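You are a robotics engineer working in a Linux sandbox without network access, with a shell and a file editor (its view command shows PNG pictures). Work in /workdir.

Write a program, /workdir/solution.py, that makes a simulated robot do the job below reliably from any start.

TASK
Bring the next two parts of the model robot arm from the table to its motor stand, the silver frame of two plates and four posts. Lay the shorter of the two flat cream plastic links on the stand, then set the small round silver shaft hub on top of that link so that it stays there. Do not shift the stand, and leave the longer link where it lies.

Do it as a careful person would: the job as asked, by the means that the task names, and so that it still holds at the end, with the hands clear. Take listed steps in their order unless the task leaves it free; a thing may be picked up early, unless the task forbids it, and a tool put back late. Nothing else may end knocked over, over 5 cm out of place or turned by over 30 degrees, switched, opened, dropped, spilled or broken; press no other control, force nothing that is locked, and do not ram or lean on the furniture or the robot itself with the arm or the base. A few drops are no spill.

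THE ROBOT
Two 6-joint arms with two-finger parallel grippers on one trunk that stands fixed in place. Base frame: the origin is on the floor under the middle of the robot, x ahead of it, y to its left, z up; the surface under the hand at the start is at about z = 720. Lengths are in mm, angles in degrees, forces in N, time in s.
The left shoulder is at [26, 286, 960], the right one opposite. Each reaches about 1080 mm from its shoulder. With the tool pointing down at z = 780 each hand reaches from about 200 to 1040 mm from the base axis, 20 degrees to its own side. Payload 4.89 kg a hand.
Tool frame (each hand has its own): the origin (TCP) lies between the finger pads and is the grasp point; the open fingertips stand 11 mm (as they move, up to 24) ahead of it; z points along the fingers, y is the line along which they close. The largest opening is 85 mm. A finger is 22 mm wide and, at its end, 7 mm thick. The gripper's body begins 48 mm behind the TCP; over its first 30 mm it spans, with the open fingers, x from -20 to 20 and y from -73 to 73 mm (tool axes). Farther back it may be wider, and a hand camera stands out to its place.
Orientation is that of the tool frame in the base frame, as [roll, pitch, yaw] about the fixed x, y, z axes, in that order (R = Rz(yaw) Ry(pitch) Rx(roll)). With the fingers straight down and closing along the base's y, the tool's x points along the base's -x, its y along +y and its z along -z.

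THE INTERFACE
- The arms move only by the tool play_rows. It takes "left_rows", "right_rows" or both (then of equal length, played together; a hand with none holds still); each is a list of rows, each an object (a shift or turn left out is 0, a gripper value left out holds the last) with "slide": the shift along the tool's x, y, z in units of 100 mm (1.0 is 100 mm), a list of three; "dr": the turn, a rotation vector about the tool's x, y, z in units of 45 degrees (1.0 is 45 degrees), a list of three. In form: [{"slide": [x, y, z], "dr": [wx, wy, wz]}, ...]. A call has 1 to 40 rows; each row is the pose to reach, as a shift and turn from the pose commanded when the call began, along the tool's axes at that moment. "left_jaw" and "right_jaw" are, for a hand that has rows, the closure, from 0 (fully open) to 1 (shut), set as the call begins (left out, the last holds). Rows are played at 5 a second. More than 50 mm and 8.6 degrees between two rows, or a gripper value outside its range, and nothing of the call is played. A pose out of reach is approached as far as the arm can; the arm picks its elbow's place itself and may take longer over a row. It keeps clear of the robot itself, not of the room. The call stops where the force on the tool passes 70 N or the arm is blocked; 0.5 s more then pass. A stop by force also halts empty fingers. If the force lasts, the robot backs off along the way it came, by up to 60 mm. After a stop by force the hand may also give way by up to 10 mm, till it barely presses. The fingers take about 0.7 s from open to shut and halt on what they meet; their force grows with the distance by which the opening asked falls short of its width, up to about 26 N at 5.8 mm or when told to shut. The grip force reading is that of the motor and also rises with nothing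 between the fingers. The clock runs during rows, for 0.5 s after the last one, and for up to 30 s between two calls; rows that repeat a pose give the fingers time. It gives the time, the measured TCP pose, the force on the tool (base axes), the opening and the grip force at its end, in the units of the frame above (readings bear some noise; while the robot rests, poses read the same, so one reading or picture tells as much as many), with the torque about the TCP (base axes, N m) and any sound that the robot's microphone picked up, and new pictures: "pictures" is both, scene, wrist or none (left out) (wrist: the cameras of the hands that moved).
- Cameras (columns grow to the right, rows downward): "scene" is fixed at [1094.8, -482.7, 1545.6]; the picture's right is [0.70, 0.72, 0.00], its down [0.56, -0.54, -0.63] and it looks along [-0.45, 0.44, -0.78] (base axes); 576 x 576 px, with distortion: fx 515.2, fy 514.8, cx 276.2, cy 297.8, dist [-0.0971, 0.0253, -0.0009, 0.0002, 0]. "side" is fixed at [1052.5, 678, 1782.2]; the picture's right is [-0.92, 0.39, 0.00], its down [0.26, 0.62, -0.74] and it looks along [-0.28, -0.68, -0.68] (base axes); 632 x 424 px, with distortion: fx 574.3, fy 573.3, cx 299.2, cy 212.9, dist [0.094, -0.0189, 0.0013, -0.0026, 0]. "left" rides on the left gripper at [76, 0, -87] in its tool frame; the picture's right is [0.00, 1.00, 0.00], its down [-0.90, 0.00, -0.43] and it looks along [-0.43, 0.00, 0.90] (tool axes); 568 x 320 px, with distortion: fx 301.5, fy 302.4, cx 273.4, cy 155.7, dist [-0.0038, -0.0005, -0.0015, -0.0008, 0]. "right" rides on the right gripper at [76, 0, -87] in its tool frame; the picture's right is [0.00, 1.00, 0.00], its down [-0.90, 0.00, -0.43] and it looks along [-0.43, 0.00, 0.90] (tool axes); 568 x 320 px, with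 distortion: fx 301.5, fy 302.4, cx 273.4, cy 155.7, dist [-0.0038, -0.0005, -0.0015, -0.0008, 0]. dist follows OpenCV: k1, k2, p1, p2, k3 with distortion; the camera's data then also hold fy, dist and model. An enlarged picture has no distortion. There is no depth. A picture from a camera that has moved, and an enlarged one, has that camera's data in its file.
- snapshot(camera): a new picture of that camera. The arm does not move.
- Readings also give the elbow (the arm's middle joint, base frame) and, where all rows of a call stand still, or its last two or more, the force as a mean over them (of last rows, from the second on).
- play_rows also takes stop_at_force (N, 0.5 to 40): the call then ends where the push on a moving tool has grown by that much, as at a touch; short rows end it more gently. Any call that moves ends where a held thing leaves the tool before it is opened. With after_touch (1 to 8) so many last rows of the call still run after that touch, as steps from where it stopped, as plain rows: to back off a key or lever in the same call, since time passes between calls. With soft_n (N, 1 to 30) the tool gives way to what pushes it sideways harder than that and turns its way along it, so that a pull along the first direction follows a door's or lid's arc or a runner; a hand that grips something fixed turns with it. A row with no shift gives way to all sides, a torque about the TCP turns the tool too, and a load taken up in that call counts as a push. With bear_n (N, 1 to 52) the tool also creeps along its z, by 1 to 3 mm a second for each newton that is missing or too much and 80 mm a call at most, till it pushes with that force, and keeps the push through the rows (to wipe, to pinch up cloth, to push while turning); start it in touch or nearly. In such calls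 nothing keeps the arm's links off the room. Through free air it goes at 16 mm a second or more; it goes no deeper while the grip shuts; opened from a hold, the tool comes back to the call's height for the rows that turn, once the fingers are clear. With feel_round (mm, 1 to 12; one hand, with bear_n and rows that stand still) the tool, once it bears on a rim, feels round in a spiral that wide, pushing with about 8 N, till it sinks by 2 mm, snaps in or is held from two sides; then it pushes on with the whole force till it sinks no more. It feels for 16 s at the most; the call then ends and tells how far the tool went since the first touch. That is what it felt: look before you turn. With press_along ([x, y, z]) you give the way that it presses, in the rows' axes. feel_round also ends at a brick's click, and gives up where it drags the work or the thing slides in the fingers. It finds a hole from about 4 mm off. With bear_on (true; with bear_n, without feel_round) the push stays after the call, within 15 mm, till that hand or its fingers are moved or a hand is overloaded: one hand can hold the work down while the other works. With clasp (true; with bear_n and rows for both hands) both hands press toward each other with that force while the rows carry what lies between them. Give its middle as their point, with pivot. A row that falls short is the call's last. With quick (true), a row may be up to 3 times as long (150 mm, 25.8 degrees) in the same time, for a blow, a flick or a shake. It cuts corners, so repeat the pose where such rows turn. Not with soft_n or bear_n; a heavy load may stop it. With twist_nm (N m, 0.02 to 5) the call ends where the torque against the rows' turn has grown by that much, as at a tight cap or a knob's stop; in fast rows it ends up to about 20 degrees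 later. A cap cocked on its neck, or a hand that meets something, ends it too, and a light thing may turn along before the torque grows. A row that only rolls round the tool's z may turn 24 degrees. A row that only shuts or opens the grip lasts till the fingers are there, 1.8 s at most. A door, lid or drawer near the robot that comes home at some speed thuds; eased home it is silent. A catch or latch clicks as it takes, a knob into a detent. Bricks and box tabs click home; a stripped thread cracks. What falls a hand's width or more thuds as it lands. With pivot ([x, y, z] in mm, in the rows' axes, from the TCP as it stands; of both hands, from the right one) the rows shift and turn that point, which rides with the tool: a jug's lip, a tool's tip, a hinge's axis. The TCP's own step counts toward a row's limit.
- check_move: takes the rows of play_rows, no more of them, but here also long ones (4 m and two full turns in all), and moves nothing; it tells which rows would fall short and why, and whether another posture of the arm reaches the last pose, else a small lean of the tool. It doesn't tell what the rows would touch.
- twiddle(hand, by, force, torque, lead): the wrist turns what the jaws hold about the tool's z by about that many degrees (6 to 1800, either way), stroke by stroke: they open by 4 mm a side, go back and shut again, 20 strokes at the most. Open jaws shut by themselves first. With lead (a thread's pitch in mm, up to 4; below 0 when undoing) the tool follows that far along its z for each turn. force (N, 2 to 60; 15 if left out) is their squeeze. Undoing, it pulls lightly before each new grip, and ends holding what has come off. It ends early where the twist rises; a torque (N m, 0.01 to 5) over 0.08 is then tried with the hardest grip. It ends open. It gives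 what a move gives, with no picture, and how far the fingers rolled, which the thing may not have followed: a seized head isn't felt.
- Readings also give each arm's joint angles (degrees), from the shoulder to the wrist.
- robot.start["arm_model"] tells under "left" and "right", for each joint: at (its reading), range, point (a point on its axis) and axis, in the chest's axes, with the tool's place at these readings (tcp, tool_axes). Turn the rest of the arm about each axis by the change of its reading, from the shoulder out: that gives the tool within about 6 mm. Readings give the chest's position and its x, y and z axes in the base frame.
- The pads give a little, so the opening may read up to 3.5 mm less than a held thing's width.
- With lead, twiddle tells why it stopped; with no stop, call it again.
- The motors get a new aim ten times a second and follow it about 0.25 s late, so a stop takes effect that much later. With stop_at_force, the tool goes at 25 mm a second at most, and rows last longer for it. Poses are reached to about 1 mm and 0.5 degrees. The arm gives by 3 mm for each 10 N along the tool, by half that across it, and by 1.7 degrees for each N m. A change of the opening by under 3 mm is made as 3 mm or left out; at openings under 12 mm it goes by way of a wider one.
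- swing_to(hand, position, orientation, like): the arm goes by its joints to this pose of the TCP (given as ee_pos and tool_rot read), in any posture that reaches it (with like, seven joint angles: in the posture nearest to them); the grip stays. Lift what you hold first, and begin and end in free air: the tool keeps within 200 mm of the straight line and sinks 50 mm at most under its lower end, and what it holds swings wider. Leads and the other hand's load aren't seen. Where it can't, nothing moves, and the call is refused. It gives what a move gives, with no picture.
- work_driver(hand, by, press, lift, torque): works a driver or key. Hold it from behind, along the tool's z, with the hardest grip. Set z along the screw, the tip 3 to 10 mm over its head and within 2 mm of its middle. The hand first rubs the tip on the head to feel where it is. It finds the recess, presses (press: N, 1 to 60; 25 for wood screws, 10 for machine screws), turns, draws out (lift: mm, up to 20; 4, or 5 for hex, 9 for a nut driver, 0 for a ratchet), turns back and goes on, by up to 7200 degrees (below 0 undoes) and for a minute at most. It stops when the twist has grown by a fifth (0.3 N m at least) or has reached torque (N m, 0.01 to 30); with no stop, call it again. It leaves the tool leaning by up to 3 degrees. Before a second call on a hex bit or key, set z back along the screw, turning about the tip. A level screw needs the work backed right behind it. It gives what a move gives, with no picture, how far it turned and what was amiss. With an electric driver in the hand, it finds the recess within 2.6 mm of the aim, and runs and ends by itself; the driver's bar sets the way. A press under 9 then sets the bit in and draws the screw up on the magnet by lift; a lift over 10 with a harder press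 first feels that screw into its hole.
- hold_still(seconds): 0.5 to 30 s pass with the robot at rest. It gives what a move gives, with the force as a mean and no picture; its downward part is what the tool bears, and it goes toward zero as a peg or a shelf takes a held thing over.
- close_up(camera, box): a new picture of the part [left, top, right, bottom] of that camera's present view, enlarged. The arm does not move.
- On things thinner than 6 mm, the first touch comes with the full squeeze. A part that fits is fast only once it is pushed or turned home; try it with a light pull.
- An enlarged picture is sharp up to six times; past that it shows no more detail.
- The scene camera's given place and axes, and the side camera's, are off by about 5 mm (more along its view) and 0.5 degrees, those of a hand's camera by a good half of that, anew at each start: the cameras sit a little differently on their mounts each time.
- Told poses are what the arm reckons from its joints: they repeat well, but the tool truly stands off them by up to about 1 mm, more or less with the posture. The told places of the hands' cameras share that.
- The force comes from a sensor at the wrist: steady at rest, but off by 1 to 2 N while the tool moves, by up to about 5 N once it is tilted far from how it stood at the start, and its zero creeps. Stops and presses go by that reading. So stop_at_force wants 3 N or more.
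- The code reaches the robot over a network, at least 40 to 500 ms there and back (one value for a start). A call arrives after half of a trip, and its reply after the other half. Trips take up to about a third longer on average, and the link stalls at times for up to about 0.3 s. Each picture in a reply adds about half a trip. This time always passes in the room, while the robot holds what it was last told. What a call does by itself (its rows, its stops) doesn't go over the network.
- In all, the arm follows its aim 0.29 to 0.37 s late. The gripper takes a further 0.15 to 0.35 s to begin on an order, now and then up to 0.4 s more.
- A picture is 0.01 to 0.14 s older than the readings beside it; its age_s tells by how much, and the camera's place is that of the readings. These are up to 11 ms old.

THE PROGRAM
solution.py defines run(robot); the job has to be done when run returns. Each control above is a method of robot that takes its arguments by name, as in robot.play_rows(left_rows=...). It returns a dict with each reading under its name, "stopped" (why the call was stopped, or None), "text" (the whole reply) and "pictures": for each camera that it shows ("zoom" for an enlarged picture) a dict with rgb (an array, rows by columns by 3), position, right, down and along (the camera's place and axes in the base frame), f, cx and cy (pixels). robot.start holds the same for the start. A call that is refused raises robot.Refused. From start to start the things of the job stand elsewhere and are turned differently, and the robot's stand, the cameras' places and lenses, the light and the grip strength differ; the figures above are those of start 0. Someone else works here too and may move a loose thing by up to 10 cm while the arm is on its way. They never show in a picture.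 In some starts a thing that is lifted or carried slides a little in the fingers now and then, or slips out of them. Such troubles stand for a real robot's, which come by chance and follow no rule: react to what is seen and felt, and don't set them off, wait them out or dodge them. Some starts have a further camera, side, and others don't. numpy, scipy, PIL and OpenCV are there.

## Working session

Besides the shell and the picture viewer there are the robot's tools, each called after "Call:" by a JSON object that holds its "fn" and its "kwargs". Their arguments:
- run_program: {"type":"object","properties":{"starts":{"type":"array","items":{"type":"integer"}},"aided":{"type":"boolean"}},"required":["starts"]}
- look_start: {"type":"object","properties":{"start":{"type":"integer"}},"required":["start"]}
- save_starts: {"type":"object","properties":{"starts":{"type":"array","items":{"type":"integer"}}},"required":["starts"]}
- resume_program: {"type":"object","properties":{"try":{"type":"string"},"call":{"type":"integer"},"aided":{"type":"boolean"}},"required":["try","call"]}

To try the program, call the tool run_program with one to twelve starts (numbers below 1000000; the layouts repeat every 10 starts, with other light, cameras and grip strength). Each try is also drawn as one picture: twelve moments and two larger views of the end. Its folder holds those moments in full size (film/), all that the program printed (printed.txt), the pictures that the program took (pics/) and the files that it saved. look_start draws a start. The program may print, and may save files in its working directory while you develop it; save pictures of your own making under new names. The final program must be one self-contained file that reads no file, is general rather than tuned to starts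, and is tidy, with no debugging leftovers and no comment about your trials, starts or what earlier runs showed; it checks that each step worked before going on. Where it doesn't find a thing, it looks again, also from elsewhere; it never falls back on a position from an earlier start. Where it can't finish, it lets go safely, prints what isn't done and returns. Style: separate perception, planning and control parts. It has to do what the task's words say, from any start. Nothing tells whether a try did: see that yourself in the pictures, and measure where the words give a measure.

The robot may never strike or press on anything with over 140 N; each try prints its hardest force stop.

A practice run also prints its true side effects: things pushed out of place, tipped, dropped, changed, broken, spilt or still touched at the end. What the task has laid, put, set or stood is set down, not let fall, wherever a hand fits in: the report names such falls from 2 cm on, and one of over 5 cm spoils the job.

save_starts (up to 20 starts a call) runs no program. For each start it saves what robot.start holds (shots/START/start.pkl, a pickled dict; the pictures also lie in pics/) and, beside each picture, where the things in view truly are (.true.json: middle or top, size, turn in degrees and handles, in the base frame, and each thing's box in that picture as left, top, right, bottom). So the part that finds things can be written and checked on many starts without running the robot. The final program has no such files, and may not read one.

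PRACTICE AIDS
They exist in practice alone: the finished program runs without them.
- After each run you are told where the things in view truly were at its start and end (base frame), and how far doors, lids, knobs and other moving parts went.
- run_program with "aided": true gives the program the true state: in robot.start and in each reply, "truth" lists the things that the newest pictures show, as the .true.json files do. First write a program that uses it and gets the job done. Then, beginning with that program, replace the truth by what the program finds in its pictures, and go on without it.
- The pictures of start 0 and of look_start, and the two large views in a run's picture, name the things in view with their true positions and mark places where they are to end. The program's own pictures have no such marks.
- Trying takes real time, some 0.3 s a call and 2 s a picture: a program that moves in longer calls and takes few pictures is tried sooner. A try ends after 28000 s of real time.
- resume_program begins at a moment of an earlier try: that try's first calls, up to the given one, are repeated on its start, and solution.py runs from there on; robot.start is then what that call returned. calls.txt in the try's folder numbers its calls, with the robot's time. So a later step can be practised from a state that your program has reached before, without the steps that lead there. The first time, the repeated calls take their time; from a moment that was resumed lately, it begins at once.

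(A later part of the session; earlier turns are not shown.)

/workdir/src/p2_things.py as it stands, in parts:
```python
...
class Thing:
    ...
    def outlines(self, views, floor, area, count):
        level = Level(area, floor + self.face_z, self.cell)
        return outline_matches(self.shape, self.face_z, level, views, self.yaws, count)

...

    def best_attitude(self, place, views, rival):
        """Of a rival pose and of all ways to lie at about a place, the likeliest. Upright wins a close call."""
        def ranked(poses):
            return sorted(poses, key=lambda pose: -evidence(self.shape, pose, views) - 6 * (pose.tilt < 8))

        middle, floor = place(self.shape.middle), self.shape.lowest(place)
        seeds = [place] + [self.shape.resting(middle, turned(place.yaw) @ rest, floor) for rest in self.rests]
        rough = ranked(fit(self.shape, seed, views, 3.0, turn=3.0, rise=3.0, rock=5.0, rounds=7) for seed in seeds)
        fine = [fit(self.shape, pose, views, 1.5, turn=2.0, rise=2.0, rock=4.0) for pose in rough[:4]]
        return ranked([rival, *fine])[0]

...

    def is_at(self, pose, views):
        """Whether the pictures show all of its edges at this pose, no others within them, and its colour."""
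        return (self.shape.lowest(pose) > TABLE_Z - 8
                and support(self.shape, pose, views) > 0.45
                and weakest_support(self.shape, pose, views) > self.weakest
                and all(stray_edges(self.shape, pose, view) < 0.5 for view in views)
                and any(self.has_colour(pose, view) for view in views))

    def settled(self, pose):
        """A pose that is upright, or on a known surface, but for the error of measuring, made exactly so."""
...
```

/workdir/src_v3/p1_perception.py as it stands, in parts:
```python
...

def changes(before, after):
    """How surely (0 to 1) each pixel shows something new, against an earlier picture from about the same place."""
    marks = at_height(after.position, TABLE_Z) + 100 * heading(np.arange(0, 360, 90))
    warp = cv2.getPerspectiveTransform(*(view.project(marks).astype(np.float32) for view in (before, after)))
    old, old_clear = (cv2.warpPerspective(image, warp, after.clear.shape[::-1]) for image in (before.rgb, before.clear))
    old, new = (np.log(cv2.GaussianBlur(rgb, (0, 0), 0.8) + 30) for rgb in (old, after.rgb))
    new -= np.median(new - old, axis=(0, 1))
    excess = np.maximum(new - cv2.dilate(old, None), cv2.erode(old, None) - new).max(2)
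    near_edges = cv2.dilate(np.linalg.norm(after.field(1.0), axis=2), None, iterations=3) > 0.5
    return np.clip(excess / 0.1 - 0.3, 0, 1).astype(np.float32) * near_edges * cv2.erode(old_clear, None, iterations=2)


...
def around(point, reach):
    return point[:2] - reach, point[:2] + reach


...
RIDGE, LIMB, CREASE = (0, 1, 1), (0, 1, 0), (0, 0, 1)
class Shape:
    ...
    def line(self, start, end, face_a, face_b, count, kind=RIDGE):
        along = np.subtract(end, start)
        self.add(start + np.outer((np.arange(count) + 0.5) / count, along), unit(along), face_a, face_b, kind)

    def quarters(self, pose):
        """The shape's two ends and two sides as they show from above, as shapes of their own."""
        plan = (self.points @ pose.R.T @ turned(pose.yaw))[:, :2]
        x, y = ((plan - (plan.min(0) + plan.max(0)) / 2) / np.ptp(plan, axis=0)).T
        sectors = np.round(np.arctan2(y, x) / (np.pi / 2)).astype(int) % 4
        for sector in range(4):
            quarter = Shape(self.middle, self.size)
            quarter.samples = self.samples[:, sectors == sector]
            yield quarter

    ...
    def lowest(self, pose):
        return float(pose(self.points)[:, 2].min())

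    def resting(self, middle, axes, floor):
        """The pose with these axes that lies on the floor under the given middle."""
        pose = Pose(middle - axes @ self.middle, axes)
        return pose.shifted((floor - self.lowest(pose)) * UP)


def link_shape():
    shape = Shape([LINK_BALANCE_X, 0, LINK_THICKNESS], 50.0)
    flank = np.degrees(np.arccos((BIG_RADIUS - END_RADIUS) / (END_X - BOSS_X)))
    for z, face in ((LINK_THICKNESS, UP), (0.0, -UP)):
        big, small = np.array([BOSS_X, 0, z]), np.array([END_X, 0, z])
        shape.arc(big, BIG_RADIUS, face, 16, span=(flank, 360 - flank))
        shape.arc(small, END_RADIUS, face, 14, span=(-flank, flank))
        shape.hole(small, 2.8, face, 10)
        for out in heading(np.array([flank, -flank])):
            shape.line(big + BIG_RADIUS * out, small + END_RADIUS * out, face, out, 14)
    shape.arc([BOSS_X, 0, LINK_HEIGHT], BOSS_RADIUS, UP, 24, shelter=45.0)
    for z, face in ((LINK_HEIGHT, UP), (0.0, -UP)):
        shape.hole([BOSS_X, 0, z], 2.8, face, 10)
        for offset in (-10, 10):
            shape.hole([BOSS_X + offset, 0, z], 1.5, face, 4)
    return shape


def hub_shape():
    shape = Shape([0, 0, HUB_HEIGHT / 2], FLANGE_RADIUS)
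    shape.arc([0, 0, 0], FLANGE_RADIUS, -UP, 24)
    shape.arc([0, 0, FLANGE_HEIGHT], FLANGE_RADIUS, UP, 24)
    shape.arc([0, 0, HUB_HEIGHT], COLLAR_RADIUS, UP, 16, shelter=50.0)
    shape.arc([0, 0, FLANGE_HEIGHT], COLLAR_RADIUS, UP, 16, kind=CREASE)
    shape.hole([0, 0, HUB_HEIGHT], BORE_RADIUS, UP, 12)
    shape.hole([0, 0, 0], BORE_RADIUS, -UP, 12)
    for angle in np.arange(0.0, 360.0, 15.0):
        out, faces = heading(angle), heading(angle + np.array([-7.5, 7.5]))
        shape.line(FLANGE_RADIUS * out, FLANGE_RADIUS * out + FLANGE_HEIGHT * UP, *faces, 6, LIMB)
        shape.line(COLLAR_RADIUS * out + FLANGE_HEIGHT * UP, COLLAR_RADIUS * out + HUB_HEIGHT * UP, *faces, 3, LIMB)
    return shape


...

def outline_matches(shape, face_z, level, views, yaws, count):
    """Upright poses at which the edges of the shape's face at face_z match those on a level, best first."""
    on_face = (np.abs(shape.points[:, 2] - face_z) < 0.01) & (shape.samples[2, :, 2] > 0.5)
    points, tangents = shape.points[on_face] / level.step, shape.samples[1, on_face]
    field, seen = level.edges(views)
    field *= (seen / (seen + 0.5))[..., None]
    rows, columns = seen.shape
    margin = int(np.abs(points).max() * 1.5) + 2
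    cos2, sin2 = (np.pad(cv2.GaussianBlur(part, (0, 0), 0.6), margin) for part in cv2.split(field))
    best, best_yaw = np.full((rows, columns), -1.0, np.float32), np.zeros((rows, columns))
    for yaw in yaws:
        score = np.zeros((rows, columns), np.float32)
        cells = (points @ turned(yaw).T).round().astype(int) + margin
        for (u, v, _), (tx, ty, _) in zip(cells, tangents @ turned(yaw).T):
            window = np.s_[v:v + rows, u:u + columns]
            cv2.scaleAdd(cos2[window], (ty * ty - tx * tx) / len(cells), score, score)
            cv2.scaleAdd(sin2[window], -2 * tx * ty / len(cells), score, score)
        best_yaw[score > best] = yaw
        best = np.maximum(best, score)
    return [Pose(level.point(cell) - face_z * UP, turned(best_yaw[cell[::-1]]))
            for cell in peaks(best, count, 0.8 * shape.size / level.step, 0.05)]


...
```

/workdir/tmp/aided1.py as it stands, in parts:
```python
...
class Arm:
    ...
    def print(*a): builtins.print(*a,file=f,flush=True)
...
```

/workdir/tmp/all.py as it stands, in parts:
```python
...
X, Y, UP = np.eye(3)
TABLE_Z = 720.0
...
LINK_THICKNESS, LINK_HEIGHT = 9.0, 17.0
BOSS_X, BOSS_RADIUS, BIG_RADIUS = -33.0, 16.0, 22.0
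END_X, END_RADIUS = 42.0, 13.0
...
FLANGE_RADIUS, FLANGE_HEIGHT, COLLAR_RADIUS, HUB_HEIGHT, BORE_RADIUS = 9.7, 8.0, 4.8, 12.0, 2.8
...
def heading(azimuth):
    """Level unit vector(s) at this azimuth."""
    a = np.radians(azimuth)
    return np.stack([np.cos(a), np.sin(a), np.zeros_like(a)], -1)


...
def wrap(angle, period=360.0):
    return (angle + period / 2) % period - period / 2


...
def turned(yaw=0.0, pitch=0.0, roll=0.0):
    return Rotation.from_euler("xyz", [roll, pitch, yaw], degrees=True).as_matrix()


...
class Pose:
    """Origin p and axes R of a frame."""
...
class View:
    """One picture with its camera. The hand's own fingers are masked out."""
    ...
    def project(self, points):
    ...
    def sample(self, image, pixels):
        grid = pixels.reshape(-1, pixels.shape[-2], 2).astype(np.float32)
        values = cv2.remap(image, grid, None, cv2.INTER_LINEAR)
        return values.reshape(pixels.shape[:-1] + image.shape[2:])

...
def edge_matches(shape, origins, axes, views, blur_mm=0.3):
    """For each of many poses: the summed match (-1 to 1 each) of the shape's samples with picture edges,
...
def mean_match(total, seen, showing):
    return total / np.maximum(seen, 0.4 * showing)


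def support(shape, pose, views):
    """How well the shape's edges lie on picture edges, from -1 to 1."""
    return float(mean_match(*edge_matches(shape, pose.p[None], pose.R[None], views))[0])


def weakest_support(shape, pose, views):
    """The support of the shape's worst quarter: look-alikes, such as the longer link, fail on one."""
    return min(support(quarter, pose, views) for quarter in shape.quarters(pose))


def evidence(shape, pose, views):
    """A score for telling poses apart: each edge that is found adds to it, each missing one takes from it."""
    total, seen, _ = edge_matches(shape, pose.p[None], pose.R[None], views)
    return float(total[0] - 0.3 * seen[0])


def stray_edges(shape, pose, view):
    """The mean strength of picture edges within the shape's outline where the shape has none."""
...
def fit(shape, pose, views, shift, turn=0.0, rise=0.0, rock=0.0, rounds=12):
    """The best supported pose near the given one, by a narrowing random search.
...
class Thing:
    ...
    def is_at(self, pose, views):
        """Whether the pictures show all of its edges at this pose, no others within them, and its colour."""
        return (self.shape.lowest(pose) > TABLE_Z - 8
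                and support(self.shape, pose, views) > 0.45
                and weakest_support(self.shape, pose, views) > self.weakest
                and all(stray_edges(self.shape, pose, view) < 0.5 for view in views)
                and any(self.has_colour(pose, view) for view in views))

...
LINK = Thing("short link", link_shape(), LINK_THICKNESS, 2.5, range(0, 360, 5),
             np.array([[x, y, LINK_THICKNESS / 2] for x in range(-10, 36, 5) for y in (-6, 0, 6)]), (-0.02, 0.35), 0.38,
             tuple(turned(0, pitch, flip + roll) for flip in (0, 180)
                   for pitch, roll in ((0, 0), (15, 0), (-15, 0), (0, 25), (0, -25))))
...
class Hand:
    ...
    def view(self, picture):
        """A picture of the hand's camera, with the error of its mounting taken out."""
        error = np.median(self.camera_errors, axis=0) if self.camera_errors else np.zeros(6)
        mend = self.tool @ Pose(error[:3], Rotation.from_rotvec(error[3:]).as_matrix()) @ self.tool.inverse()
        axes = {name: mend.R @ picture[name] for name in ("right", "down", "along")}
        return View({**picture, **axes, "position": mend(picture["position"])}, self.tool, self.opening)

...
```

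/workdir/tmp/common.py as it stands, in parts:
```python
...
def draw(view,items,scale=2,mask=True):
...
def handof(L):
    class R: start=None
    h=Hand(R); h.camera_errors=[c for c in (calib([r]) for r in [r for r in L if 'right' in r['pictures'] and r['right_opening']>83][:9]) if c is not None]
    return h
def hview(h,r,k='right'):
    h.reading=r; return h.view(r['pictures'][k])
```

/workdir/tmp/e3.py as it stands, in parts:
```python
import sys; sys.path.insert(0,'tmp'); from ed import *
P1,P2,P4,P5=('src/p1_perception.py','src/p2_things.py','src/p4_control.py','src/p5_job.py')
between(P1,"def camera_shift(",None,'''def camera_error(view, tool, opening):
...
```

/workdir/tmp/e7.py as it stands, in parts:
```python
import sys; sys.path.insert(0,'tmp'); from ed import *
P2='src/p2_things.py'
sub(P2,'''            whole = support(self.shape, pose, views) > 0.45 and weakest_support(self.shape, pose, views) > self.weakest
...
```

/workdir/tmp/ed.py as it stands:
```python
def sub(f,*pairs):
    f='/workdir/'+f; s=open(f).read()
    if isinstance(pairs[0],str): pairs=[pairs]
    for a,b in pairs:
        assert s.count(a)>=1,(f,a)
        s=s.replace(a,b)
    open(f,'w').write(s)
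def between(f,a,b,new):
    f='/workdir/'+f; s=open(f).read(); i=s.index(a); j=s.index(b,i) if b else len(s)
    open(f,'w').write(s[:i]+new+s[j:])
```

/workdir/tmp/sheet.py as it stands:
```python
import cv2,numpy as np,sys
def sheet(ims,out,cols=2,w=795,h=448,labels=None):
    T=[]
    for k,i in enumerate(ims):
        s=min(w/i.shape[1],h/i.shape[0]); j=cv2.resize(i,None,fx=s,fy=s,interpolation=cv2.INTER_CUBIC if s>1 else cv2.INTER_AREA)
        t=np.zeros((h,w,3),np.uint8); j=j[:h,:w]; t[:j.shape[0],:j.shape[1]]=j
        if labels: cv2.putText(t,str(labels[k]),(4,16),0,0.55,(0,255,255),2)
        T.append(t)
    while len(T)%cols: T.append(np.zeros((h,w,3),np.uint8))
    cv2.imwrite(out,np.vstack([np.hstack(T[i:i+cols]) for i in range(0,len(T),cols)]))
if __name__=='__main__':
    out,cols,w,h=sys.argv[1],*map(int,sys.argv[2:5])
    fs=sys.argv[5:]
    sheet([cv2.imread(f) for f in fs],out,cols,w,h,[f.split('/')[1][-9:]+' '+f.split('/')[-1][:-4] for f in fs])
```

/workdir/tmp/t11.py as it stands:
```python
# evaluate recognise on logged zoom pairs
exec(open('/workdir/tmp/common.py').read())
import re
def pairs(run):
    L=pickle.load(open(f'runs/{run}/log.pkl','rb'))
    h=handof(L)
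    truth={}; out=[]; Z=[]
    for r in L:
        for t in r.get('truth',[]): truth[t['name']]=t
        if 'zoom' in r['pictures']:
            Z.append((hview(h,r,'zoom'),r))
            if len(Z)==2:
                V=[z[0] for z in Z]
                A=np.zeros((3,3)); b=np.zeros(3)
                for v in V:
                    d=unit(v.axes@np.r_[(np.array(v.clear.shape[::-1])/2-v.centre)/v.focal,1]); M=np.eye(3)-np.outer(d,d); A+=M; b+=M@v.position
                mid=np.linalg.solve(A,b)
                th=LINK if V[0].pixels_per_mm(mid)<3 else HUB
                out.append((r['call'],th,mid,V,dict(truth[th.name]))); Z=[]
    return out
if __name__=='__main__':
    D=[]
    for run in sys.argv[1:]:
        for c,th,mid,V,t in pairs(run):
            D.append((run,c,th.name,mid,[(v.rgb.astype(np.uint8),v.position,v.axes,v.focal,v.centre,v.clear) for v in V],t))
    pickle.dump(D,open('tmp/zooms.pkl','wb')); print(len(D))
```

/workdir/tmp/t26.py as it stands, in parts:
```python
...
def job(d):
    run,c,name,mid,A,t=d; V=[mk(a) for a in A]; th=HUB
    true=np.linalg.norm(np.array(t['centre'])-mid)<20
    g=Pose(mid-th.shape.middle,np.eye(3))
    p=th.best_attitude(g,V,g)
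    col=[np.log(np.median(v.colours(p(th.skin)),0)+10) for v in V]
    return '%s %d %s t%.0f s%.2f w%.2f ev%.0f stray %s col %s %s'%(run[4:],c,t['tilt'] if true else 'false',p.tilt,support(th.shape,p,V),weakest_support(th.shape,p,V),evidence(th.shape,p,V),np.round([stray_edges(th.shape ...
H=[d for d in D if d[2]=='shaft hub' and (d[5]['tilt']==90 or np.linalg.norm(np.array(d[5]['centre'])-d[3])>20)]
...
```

```bash
cd /workdir && cat > tmp/t34.py <<'EOF'
# collect link close-up pairs (with truth) where the link is in view and tilted or in clutter
exec(open('/workdir/tmp/t11.py').read().split("if __name__")[0])
D=[]
for run in ['021_start70','021_start78','019_start61','021_start73','021_start75','019_start60','021_start72','021_start74','021_start71','019_start65']:
    n=0
    for c,th,mid,V,t in pairs(run):
        if th is LINK and c>45:
            d=np.linalg.norm(mid-t['centre'])
            if (d<60 and t['tilt']>3 and n<3) or (d>90 and run[-2:] in('70','78','61') and c<100):
                n+=d<60
                for v in V: v.rgb=v.rgb.astype(np.uint8); v._fields={}
                D.append((run,c,mid,[v.__dict__ for v in V],t)); print(run,c,mid,t['centre'],t['yaw'],t['tilt'],'%.0f'%d)
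pickle.dump(D,open('tmp/linkpairs.pkl','wb'))
EOF
python3 tmp/t34.py; grep -h landings runs/021_start7[08]/trace.txt runs/019_start61/trace.txt
```

```text
021_start70 80 [ 764.8 -141.6  662.1] [728.0, -169.0, 750.0] 23.0 90 99
021_start70 84 [ 644.6 -122.   669.7] [728.0, -169.0, 750.0] 23.0 90 125
021_start70 88 [ 664.3 -221.4  802.3] [728.0, -169.0, 750.0] 23.0 90 98
021_start78 76 [ 802.  -206.7  713.2] [809.0, -199.0, 766.0] 66.0 87 54
021_start78 80 [ 846.1 -159.1  666.8] [809.0, -199.0, 766.0] 66.0 87 113
021_start78 84 [826.5 -59.  667.8] [809.0, -199.0, 766.0] 66.0 87 172
019_start61 84 [540.5  97.3 672.1] [878.0, -8.0, 749.0] -87.0 90 362
019_start61 88 [832.4 -18.  726.6] [878.0, -8.0, 749.0] -87.0 90 52
021_start73 88 [ 771.8 -151.3  679.8] [772.0, -146.0, 739.0] 74.0 152 59
021_start73 95 [ 770.3 -150.8  682.7] [772.0, -146.0, 739.0] 74.0 152 57
021_start73 133 [ 767.6 -153.3  683.5] [770.0, -148.0, 739.0] 74.0 149 56
021_start75 92 [ 875.9 -135.1  680.7] [875.0, -151.0, 737.0] -97.0 21 59
021_start75 100 [ 876.7 -135.8  679.9] [875.0, -151.0, 737.0] -97.0 21 59
021_start75 115 [ 876.  -135.   682.4] [874.0, -151.0, 737.0] -97.0 22 57
021_start72 92 [629.1 -78.5 671.9] [631.0, -76.0, 727.0] 84.0 174 55
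    landings [ 706. -180.  728.]; [ 762. -148.  728.]; [ 642. -128.  728.]; [ 662. -228.  864.] (1.0s)
    landings [ 798. -208.  776.]; [ 842. -160.  728.]; [822. -60. 728.]; [ 742. -240.  864.] (1.0s)
    landings [886.  12. 728.]; [890. -52. 728.]; [538.  96. 728.]; [830. -20. 784.] (1.1s)
```

```bash
cd /workdir && cat > tmp/t34.py <<'EOF'
exec(open('/workdir/tmp/common.py').read())
import re
D=[]
for run in ['021_start70','021_start78','019_start61','021_start73','021_start75','019_start60','021_start72','021_start74','021_start71','019_start65','019_start63']:
    L=pickle.load(open(f'runs/{run}/log.pkl','rb')); h=handof(L)
    lines=open(f'runs/{run}/trace.txt').read().split('\n')
    k=next(i for i,l in enumerate(lines) if 'landings' in l)
    G=[np.array(s.split(),float) for s in re.findall(r'\[([^]]*)\]',lines[k])]
    c0=next(int(l.split()[0]) for l in lines[k:] if l[:1].isdigit())
    t=[t for r in L[:c0+3] for t in r.get('truth',[]) if t['name']=='short link'][-1]
    Z=[r for r in L[c0-1:] if 'zoom' in r['pictures']]
    for j,g in enumerate(G):
        if 2*j+1>=len(Z) or Z[2*j]['call']>c0+4*j+1: break
        V=[hview(h,r,'zoom') for r in Z[2*j:2*j+2]]
        for v in V: v.rgb=v.rgb.astype(np.uint8); v._fields={}
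        D.append((run,j,g,[v.__dict__ for v in V],t)); print(len(D)-1,run,j,g,t['centre'],t['yaw'],t['tilt'],'%.0f'%np.linalg.norm(g-t['centre']))
pickle.dump(D,open('tmp/linkpairs.pkl','wb'))
EOF
python3 tmp/t34.py
cat > tmp/t35.py <<'EOF'
exec(open('/workdir/tmp/common.py').read())
D=pickle.load(open('tmp/linkpairs.pkl','rb'))
def mk(d):
    v=View.__new__(View); v.__dict__=dict(d); v.rgb=v.rgb.astype(np.float32); v._fields={}; return v
def tint(rgb):
    r,g,b=cv2.split(np.log(cv2.GaussianBlur(rgb,(0,0),2)+10))
    return np.clip((g-b)/0.2,0,1)*np.clip(2-np.abs(r-g)/0.08,0,1)
if __name__=='__main__':
    ims=[]
    for k in (0,1,4,8,12,13):
        for d in D[k][3]: ims.append(cv2.cvtColor((255*tint(mk(d).rgb)).astype(np.uint8),cv2.COLOR_GRAY2BGR))
    sheet(ims,'tmp/a.png',4,340,191)
EOF
python3 tmp/t35.py
```

```text
0 021_start70 0 [ 706. -180.  728.] [728.0, -169.0, 750.0] 23.0 90 33
1 021_start70 1 [ 762. -148.  728.] [728.0, -169.0, 750.0] 23.0 90 46
2 021_start70 2 [ 642. -128.  728.] [728.0, -169.0, 750.0] 23.0 90 98
3 021_start70 3 [ 662. -228.  864.] [728.0, -169.0, 750.0] 23.0 90 144
4 021_start78 0 [ 798. -208.  776.] [809.0, -199.0, 766.0] 66.0 87 17
5 021_start78 1 [ 842. -160.  728.] [809.0, -199.0, 766.0] 66.0 87 64
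6 021_start78 2 [822. -60. 728.] [809.0, -199.0, 766.0] 66.0 87 145
7 021_start78 3 [ 742. -240.  864.] [809.0, -199.0, 766.0] 66.0 87 126
8 019_start61 0 [886.  12. 728.] [878.0, -8.0, 749.0] -87.0 90 30
9 019_start61 1 [890. -52. 728.] [878.0, -8.0, 749.0] -87.0 90 50
10 019_start61 2 [538.  96. 728.] [878.0, -8.0, 749.0] -87.0 90 356
11 019_start61 3 [830. -20. 784.] [878.0, -8.0, 749.0] -87.0 90 61
12 021_start73 0 [ 766. -180.  736.] [772.0, -146.0, 739.0] 75.0 152 35
13 021_start73 1 [ 782. -112.  736.] [772.0, -146.0, 739.0] 75.0 152 36
14 021_start75 0 [ 882. -120.  728.] [875.0, -151.0, 737.0] -97.0 22 33
15 019_start60 0 [ 882. -252.  728.] [876.0, -214.0, 732.0] 91.0 176 39
16 021_start72 0 [ 866. -116.  728.] [865.0, -75.0, 740.0] 82.0 176 43
17 021_start74 0 [ 866. -264.  736.] [830.0, -279.0, 727.0] -157.0 174 40
18 021_start71 0 [730.  36. 728.] [719.0, 9.0, 731.0] -111.0 9 29
19 019_start65 0 [ 970. -188.  728.] [1000.0, -199.0, 740.0] -18.0 12 34
20 019_start63 0 [ 806. -164.  728.] [816.0, -134.0, 743.0] 63.0 6 35
```

View /workdir/tmp/a.png

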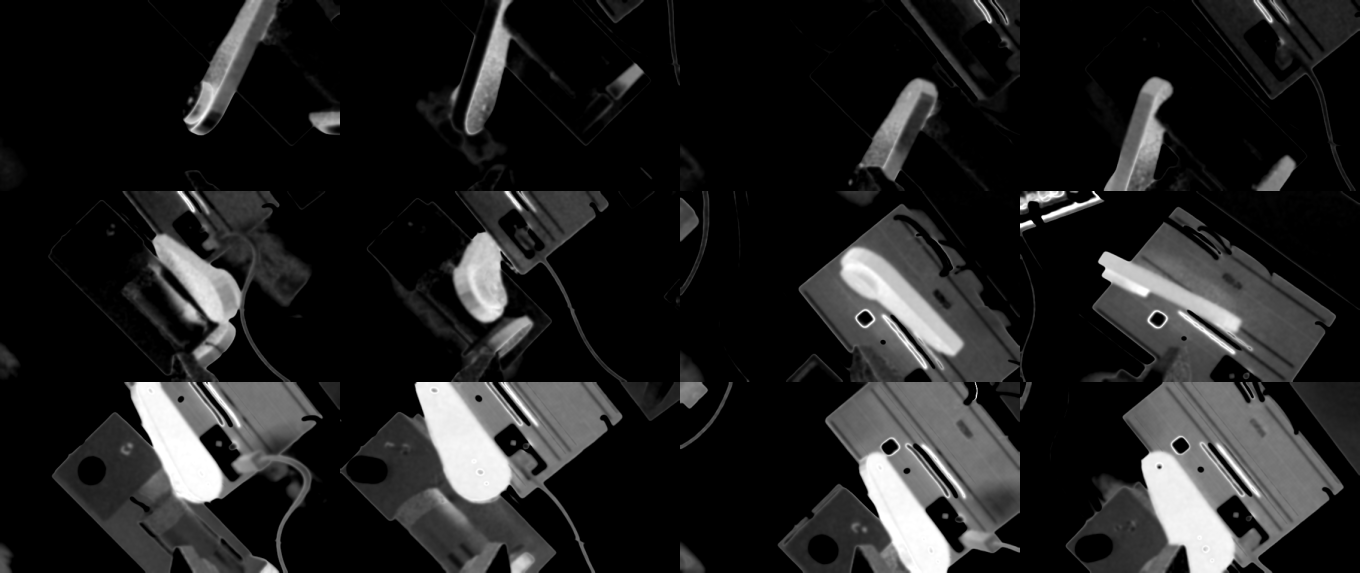

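```bash
cd /workdir && cat > tmp/t36.py <<'EOF'
exec(open('/workdir/tmp/t35.py').read().split("if __name__")[0])
BODY=np.array([[x,s*y,4.5] for x,y in ((-51,0),(-43,14),(-33,18),(-10,15),(15,12),(42,9),(51,0)) for s in (-1,1) if y or s>0]+[[-33,0,14]])
def tumbled(th,guess,views,N=60000,keep=200,rounds=5,out=20):
    rnd=np.random.default_rng(0); sh=th.shape
    T=[tint(v.rgb).astype(np.float32) for v in views]
    def cover(mid,ax):
        P=(BODY-sh.middle)@ax.transpose(0,2,1)+mid[:,None]
        s=0
        for v,t in zip(views,T):
            px=v.project(P); s=s+np.concatenate([v.sample(t,px[i:i+30000]) for i in range(0,len(px),30000)]).mean(1)
        return s/len(views)
    mid=guess+rnd.normal(0,25,(N,3)); mid[:,2]=TABLE_Z+np.abs(mid[:,2]-TABLE_Z); ax=Rotation.random(N,random_state=0).as_matrix()
    o=np.argsort(-cover(mid,ax))[:keep*20]; mid,ax=mid[o],ax[o]
    for k in range(rounds):
        sc=cover(mid,ax)*W+mean_match(*edge_matches(sh,mid-ax@sh.middle,ax,views,3*0.75**k))
        o=np.argsort(-sc)[:keep]; best=[Pose(m-a@sh.middle,a) for m,a in zip(mid[o],ax[o])]
        mid=np.repeat(mid[o],20,0)+rnd.normal(0,4*0.75**k,(keep*20,3))
        ax=np.repeat(ax[o],20,0)@Rotation.from_rotvec(rnd.normal(0,1,(keep*20,3))*np.array([20,7,7])*0.75**k,degrees=True).as_matrix()
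    return best[:out]
W=float(sys.argv[1])
for k,(run,j,g,V,t) in enumerate(D):
    if k not in (0,1,4,5,8,9,11,12,13,14,15,16,2,6): continue
    V=[mk(d) for d in V]; t0=time.time()
    S=tumbled(LINK,g,V); t1=time.time()
    rk=lambda P: sorted(P,key=lambda p:-evidence(LINK.shape,p,V))
    R=rk(fit(LINK.shape,s,V,3.,turn=3.,rise=3.,rock=5.,rounds=7) for s in S)
    p=rk(fit(LINK.shape,s,V,1.5,turn=2.,rise=2.,rock=4.) for s in R[:4])[0]
    print(k,run[-2:],j,'err',p([0,0,8.5])-t['centre'],'yaw %.0f/%.0f tilt %.0f/%.0f'%(p.yaw,t['yaw'],p.tilt,t['tilt']),'s%.2f w%.2f'%(support(LINK.shape,p,V),weakest_support(LINK.shape,p,V)),'stray',['%.2f'%stray_edges(LINK.shape,p,v) for v in V],LINK.is_at(p,V),'%.1f %.1f'%(t1-t0,time.time()-t1))
EOF
python3 tmp/t36.py 0.5
```

```text
0 70 0 err [ -7.   10.6 -41.7] yaw 53/23 tilt 116/90 s0.47 w0.43 stray ['0.42', '0.32'] False 1.4 1.7
1 70 1 err [ 32.8 -10.3 -45.3] yaw -95/23 tilt 117/90 s0.43 w0.32 stray ['0.39', '0.47'] False 1.3 1.5
2 70 2 err [-13.4  -5.9  19.1] yaw 17/23 tilt 86/90 s0.63 w0.38 stray ['0.41', '0.27'] False 1.3 1.7
4 78 0 err [0.4 0.1 0.2] yaw 66/66 tilt 87/87 s0.57 w0.44 stray ['0.36', '0.37'] True 1.3 1.6
5 78 1 err [  5.4  26.  -16.5] yaw 86/66 tilt 107/87 s0.51 w0.23 stray ['0.39', '0.53'] False 1.3 1.7
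6 78 2 err [ 12.9  85.2 -36.9] yaw -93/66 tilt 70/87 s0.51 w0.38 stray ['0.63', '0.56'] False 1.3 1.8
8 61 0 err [ 2.1 -0.7 -2.3] yaw -87/-87 tilt 93/90 s0.56 w0.43 stray ['0.32', '0.33'] True 1.2 1.7
9 61 1 err [  3.2   7.2 -23. ] yaw 90/-87 tilt 94/90 s0.49 w0.33 stray ['0.37', '0.36'] False 1.2 1.7
11 61 3 err [ 2.3 -4.5 -1.5] yaw 93/-87 tilt 94/90 s0.52 w0.35 stray ['0.37', '0.41'] False 1.2 1.6
12 73 0 err [-0.3 -0.3 -0. ] yaw 76/75 tilt 151/152 s0.79 w0.76 stray ['0.18', '0.12'] True 1.2 1.4
13 73 1 err [-0.3 -0.7  0. ] yaw 76/75 tilt 151/152 s0.81 w0.76 stray ['0.17', '0.11'] True 1.2 1.4
14 75 0 err [-1.2  0.   0.1] yaw -97/-97 tilt 20/22 s0.72 w0.62 stray ['0.27', '0.32'] True 1.3 1.5
15 60 0 err [ 1.5 -0.4 -1.1] yaw 91/91 tilt 176/176 s0.77 w0.63 stray ['0.17', '0.15'] True 1.2 1.3
16 72 0 err [-0.1 -1.  -0.3] yaw 82/82 tilt 176/176 s0.73 w0.64 stray ['0.12', '0.14'] True 1.2 1.4
```

```bash
cd /workdir && cat > /tmp/e4.py <<'EOF'
import sys; sys.path.insert(0,'/workdir/tmp')
from ed import *
sub('src/p1_perception.py',
('''    def quarters(self, pose):''','''    def wall(self, foot, radius, height, count, span=(0, 360)):
        """Upright lines on a round wall, which show where they are its outline."""
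        for angle in np.arange(*span, 15.0):
            start = foot + radius * heading(angle)
            self.line(start, start + height * UP, *heading(angle + np.array([-7.5, 7.5])), count, LIMB)

    def quarters(self, pose):'''),
('''    for angle in np.arange(0.0, 360.0, 15.0):
        out, faces = heading(angle), heading(angle + np.array([-7.5, 7.5]))
        shape.line(FLANGE_RADIUS * out, FLANGE_RADIUS * out + FLANGE_HEIGHT * UP, *faces, 6, LIMB)
        shape.line(COLLAR_RADIUS * out + FLANGE_HEIGHT * UP, COLLAR_RADIUS * out + HUB_HEIGHT * UP, *faces, 3, LIMB)
''','''    shape.wall(np.zeros(3), FLANGE_RADIUS, FLANGE_HEIGHT, 6)
    shape.wall(FLANGE_HEIGHT * UP, COLLAR_RADIUS, HUB_HEIGHT - FLANGE_HEIGHT, 3)
'''),
('''    for z, face in ((LINK_HEIGHT, UP), (0.0, -UP)):
''','''    shape.wall(BOSS_X * X, BIG_RADIUS, LINK_THICKNESS, 3, span=(90, 271))
    shape.wall(END_X * X, END_RADIUS, LINK_THICKNESS, 3, span=(-75, 76))
    shape.wall(BOSS_X * X + LINK_THICKNESS * UP, BOSS_RADIUS, LINK_HEIGHT - LINK_THICKNESS, 3)
    for z, face in ((LINK_HEIGHT, UP), (0.0, -UP)):
'''))
EOF
python3 /tmp/e4.py
python3 - <<'EOF'
s=open('/workdir/tmp/t36.py').read()
s=s.replace("sc=cover(mid,ax)*W+","sc=-1.*(((BODY-sh.middle)@ax.transpose(0,2,1)+mid[:,None])[...,2].min(1)<TABLE_Z-4)+cover(mid,ax)*W+")
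s=s.replace("W=float(sys.argv[1])","W=float(sys.argv[1]); ims=[]")
s+="    if k in (0,1,4,8): ims+=[draw(v,[(LINK.shape,p,(0,0,255))])[:,200:950] for v in V]\nsheet(ims,'tmp/a.png',4,400,340)\n"
open('/workdir/tmp/t36.py','w').write(s)
EOF
python3 tmp/t36.py 0.5
```

```text
0 70 0 err [-0.9  0.8  0.3] yaw 24/23 tilt 90/90 s0.57 w0.44 stray ['0.34', '0.31'] True 2.1 1.9
1 70 1 err [-1.1  0.6  0.1] yaw 24/23 tilt 90/90 s0.62 w0.30 stray ['0.29', '0.32'] False 2.0 1.9
2 70 2 err [-13.5  -6.   18.9] yaw 17/23 tilt 86/90 s0.62 w0.36 stray ['0.41', '0.25'] False 2.0 2.0
4 78 0 err [0.5 0.1 0.3] yaw 66/66 tilt 87/87 s0.57 w0.46 stray ['0.35', '0.37'] True 1.8 1.9
5 78 1 err [-6.8  2.9 -0.5] yaw 66/66 tilt 92/87 s0.62 w0.00 stray ['0.26', '0.23'] False 1.8 2.0
6 78 2 err [  8.5  94.4 -24.8] yaw -93/66 tilt 115/87 s0.47 w0.36 stray ['0.67', '0.53'] False 2.0 2.0
8 61 0 err [0.7 0.2 0.1] yaw -87/-87 tilt 90/90 s0.57 w0.47 stray ['0.34', '0.31'] True 1.9 2.1
9 61 1 err [0.8 0.1 0.3] yaw -87/-87 tilt 90/90 s0.58 w0.54 stray ['0.33', '0.32'] True 1.9 2.1
11 61 3 err [ 1.7 -0.1 -1.1] yaw -87/-87 tilt 92/90 s0.60 w0.49 stray ['0.35', '0.38'] True 1.9 2.1
12 73 0 err [-0.2 -0.3 -0. ] yaw 76/75 tilt 151/152 s0.74 w0.70 stray ['0.18', '0.12'] True 2.0 1.8
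13 73 1 err [-0.3 -0.7  0. ] yaw 76/75 tilt 151/152 s0.78 w0.74 stray ['0.17', '0.11'] True 1.8 1.9
14 75 0 err [-1.1 -0.   0.1] yaw -97/-97 tilt 21/22 s0.72 w0.66 stray ['0.27', '0.31'] True 1.8 2.0
15 60 0 err [ 1.5 -0.5 -1.1] yaw 91/91 tilt 176/176 s0.73 w0.65 stray ['0.17', '0.15'] True 1.9 1.7
16 72 0 err [-0.1 -1.  -0.4] yaw 82/82 tilt 176/176 s0.70 w0.62 stray ['0.12', '0.14'] True 1.9 1.8
```

View /workdir/tmp/a.png

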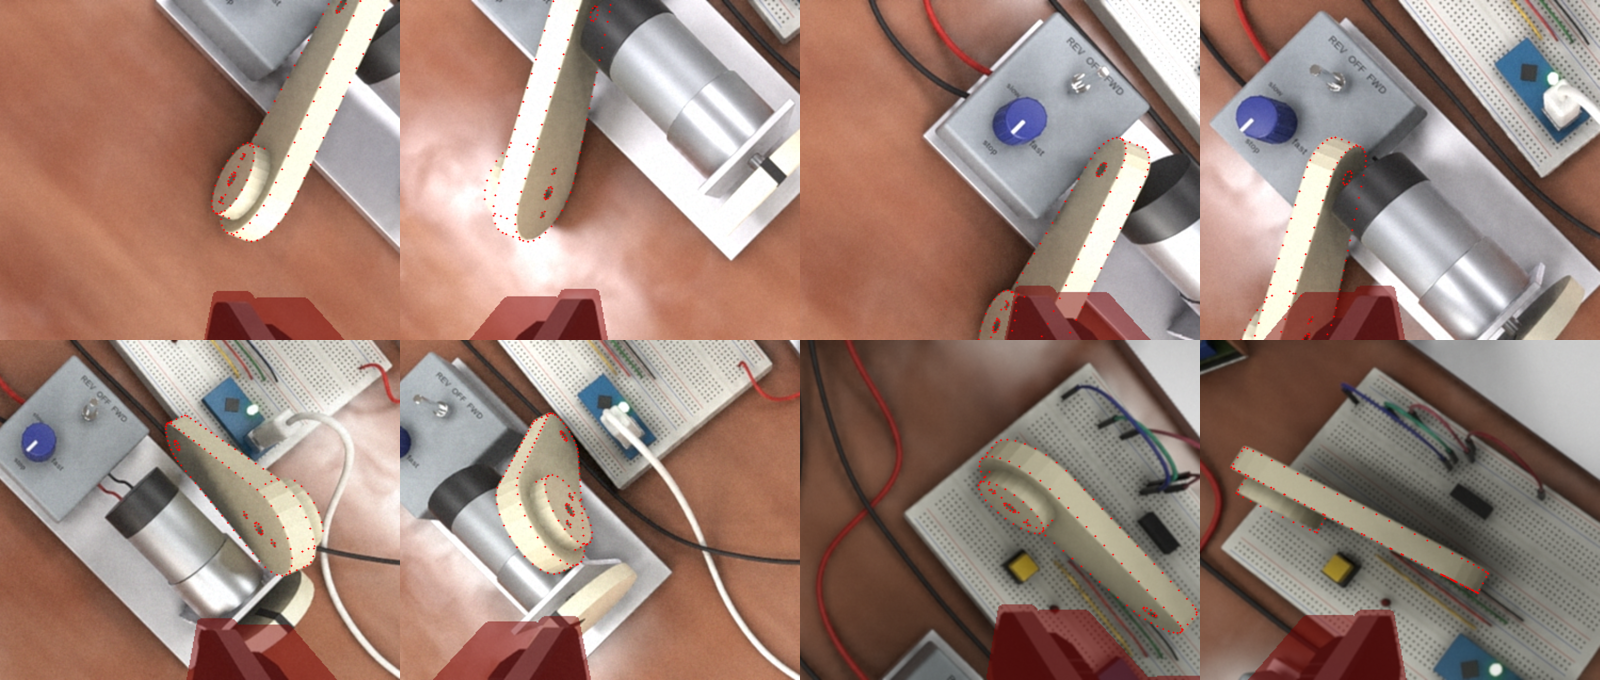

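```bash
cd /workdir && cat > /tmp/e5.py <<'EOF'
import sys; sys.path.insert(0,'/workdir/tmp')
from ed import *
sub('src/p1_perception.py',
('''def changes(before, after):''','''def creaminess(rgb):
    """How much (0 to 1) each pixel has the hue of cream plastic."""
    r, g, b = cv2.split(np.log(cv2.GaussianBlur(rgb, (0, 0), 2) + 10))
    return np.clip((g - b) / 0.2, 0, 1) * np.clip(2 - np.abs(r - g) / 0.08, 0, 1)


def changes(before, after):'''),
('''def outline_matches(shape''','''def tumbled_matches(shape, near, views, count):
    """Poses of any attitude near a point at which the shape covers cream and lies on edges, best first."""
    def cover(middles, axes):
        points = inner @ axes.transpose(0, 2, 1) + middles[:, None]
        shares = [view.sample(cream, view.project(points)).mean(1) for view, cream in zip(views, creams)]
        return np.mean(shares, axis=0) - 2 * (points[..., 2].min(1) < TABLE_Z - 4)

    random = np.random.default_rng(0)
    inner, creams = 0.85 * (shape.points[::16] - shape.middle), [creaminess(view.rgb) for view in views]
    middles = random.normal(near + 12 * UP, [25, 25, 18], (32000, 3))
    axes = Rotation.from_quat(random.standard_normal((len(middles), 4))).as_matrix()
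    kept = np.argsort(-cover(middles, axes))[:4000]
    for spread in 0.75 ** np.arange(6):
        middles = middles[kept] + spread * random.normal(0, 5, (len(kept), 3))
        turns = Rotation.from_rotvec(spread * random.normal(0, [25, 9, 9], (len(kept), 3)), degrees=True)
        axes = axes[kept] @ turns.as_matrix()
        match = mean_match(*edge_matches(shape, middles - axes @ shape.middle, axes, views, 3 * spread))
        order = np.argsort(-match - 0.5 * cover(middles, axes))
        kept = np.repeat(order[:200], 20)
    return [Pose(middles[k] - axes[k] @ shape.middle, axes[k]) for k in order[:count]]


def outline_matches(shape'''))
between('src/p2_things.py','    def best_attitude(','    def is_at(','''    def restings(self, place):
        """A pose, and the thing's other ways to lie at that place."""
        middle, floor = place(self.shape.middle), self.shape.lowest(place)
        return [place] + [self.shape.resting(middle, turned(place.yaw) @ rest, floor) for rest in self.rests]

    def likeliest(self, seeds, views, rival):
        """Of a rival pose and of the best ones near the seeds, the likeliest. Upright wins a close call."""
        def ranked(poses):
            return sorted(poses, key=lambda pose: -evidence(self.shape, pose, views) - 6 * (pose.tilt < 8))

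        rough = ranked(fit(self.shape, seed, views, 3.0, turn=3.0, rise=3.0, rock=5.0, rounds=7) for seed in seeds)
        fine = [fit(self.shape, pose, views, 1.5, turn=2.0, rise=2.0, rock=4.0) for pose in rough[:4]]
        return ranked([rival, *fine])[0]

    def recognise(self, guess, views):
        """The full pose that explains pictures from several sides best, or None where it isn't there."""
        def widening_seeds():
            yield self.restings(guess)
            yield self.restings(pose)
            for floor in self.shape.lowest(guess) + np.array([0.0, -10.0, 10.0]):
                yield from map(self.restings, self.outlines(views, floor, around(guess.p, 2 * self.shape.size), 1))
            if self is LINK:
                yield tumbled_matches(self.shape, guess(self.shape.middle), views, 20)

        pose = guess
        for seeds in widening_seeds():
            pose = self.likeliest(seeds, views, pose)
            if self.is_at(pose, views):
                return self.settled(pose)
        return None

''')
EOF
python3 /tmp/e5.py
cat > tmp/t37.py <<'EOF'
exec(open('/workdir/tmp/t35.py').read().split("if __name__")[0])
rnd=np.random.default_rng(1)
for k,(run,j,g,V,t) in enumerate(D):
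    if int(sys.argv[1])!=k%2: continue
    V=[mk(d) for d in V]; out=[]; t0=time.time()
    for n in range(3 if t['tilt']>45 and t['tilt']<130 and np.linalg.norm(g-t['centre'])<70 else 1):
        gg=g+(n>0)*np.r_[rnd.normal(0,4,2),0]
        p=LINK.recognise(Pose(gg-LINK.shape.middle,turned()),V)
        out.append('None' if p is None else 'e%.0f dy%.0f dt%.0f s%.2f w%.2f'%(np.linalg.norm(p([0,0,8.5])-t['centre']),wrap(p.yaw-t['yaw']),p.tilt-t['tilt'],support(LINK.shape,p,V),weakest_support(LINK.shape,p,V)))
    print(k,run[-2:],j,'off %.0f'%np.linalg.norm(g-t['centre']),' | '.join(out),'%.0fs'%(time.time()-t0),flush=True)
EOF
export OMP_NUM_THREADS=1; python3 tmp/t37.py 0 > /tmp/a0 & python3 tmp/t37.py 1 > /tmp/a1; wait; cat /tmp/a0 /tmp/a1 | sort -n
```

```text
0 70 0 off 33 e1 dy1 dt0 s0.57 w0.44 | e1 dy1 dt0 s0.57 w0.43 | e1 dy1 dt0 s0.57 w0.44 34s
1 70 1 off 46 None | None | None 34s
2 70 2 off 98 None 11s
3 70 3 off 144 None 11s
4 78 0 off 17 e1 dy-0 dt-0 s0.57 w0.47 | e1 dy-0 dt-0 s0.57 w0.46 | e1 dy-0 dt-0 s0.57 w0.46 31s
5 78 1 off 64 None | None | None 33s
6 78 2 off 145 None 11s
7 78 3 off 126 None 11s
8 61 0 off 30 e1 dy-0 dt-0 s0.57 w0.48 | e1 dy-0 dt-0 s0.57 w0.47 | e1 dy-0 dt-0 s0.57 w0.48 33s
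9 61 1 off 50 e2 dy-1 dt2 s0.54 w0.44 | e1 dy0 dt-0 s0.58 w0.54 | e2 dy-1 dt2 s0.55 w0.44 33s
10 61 2 off 356 None 11s
11 61 3 off 61 e2 dy-0 dt2 s0.60 w0.48 | None | e2 dy-0 dt2 s0.60 w0.49 33s
12 73 0 off 35 e0 dy1 dt-1 s0.74 w0.70 11s
13 73 1 off 36 e1 dy1 dt-1 s0.78 w0.74 4s
14 75 0 off 33 e1 dy-0 dt-1 s0.72 w0.65 4s
15 60 0 off 39 e2 dy0 dt0 s0.73 w0.65 4s
16 72 0 off 43 e1 dy-0 dt-0 s0.70 w0.62 4s
17 74 0 off 40 e1 dy-0 dt0 s0.81 w0.57 4s
18 71 0 off 29 e2 dy-0 dt-0 s0.77 w0.74 4s
19 65 0 off 34 e1 dy-0 dt1 s0.62 w0.46 7s
20 63 0 off 35 e1 dy0 dt1 s0.72 w0.64 4s
```

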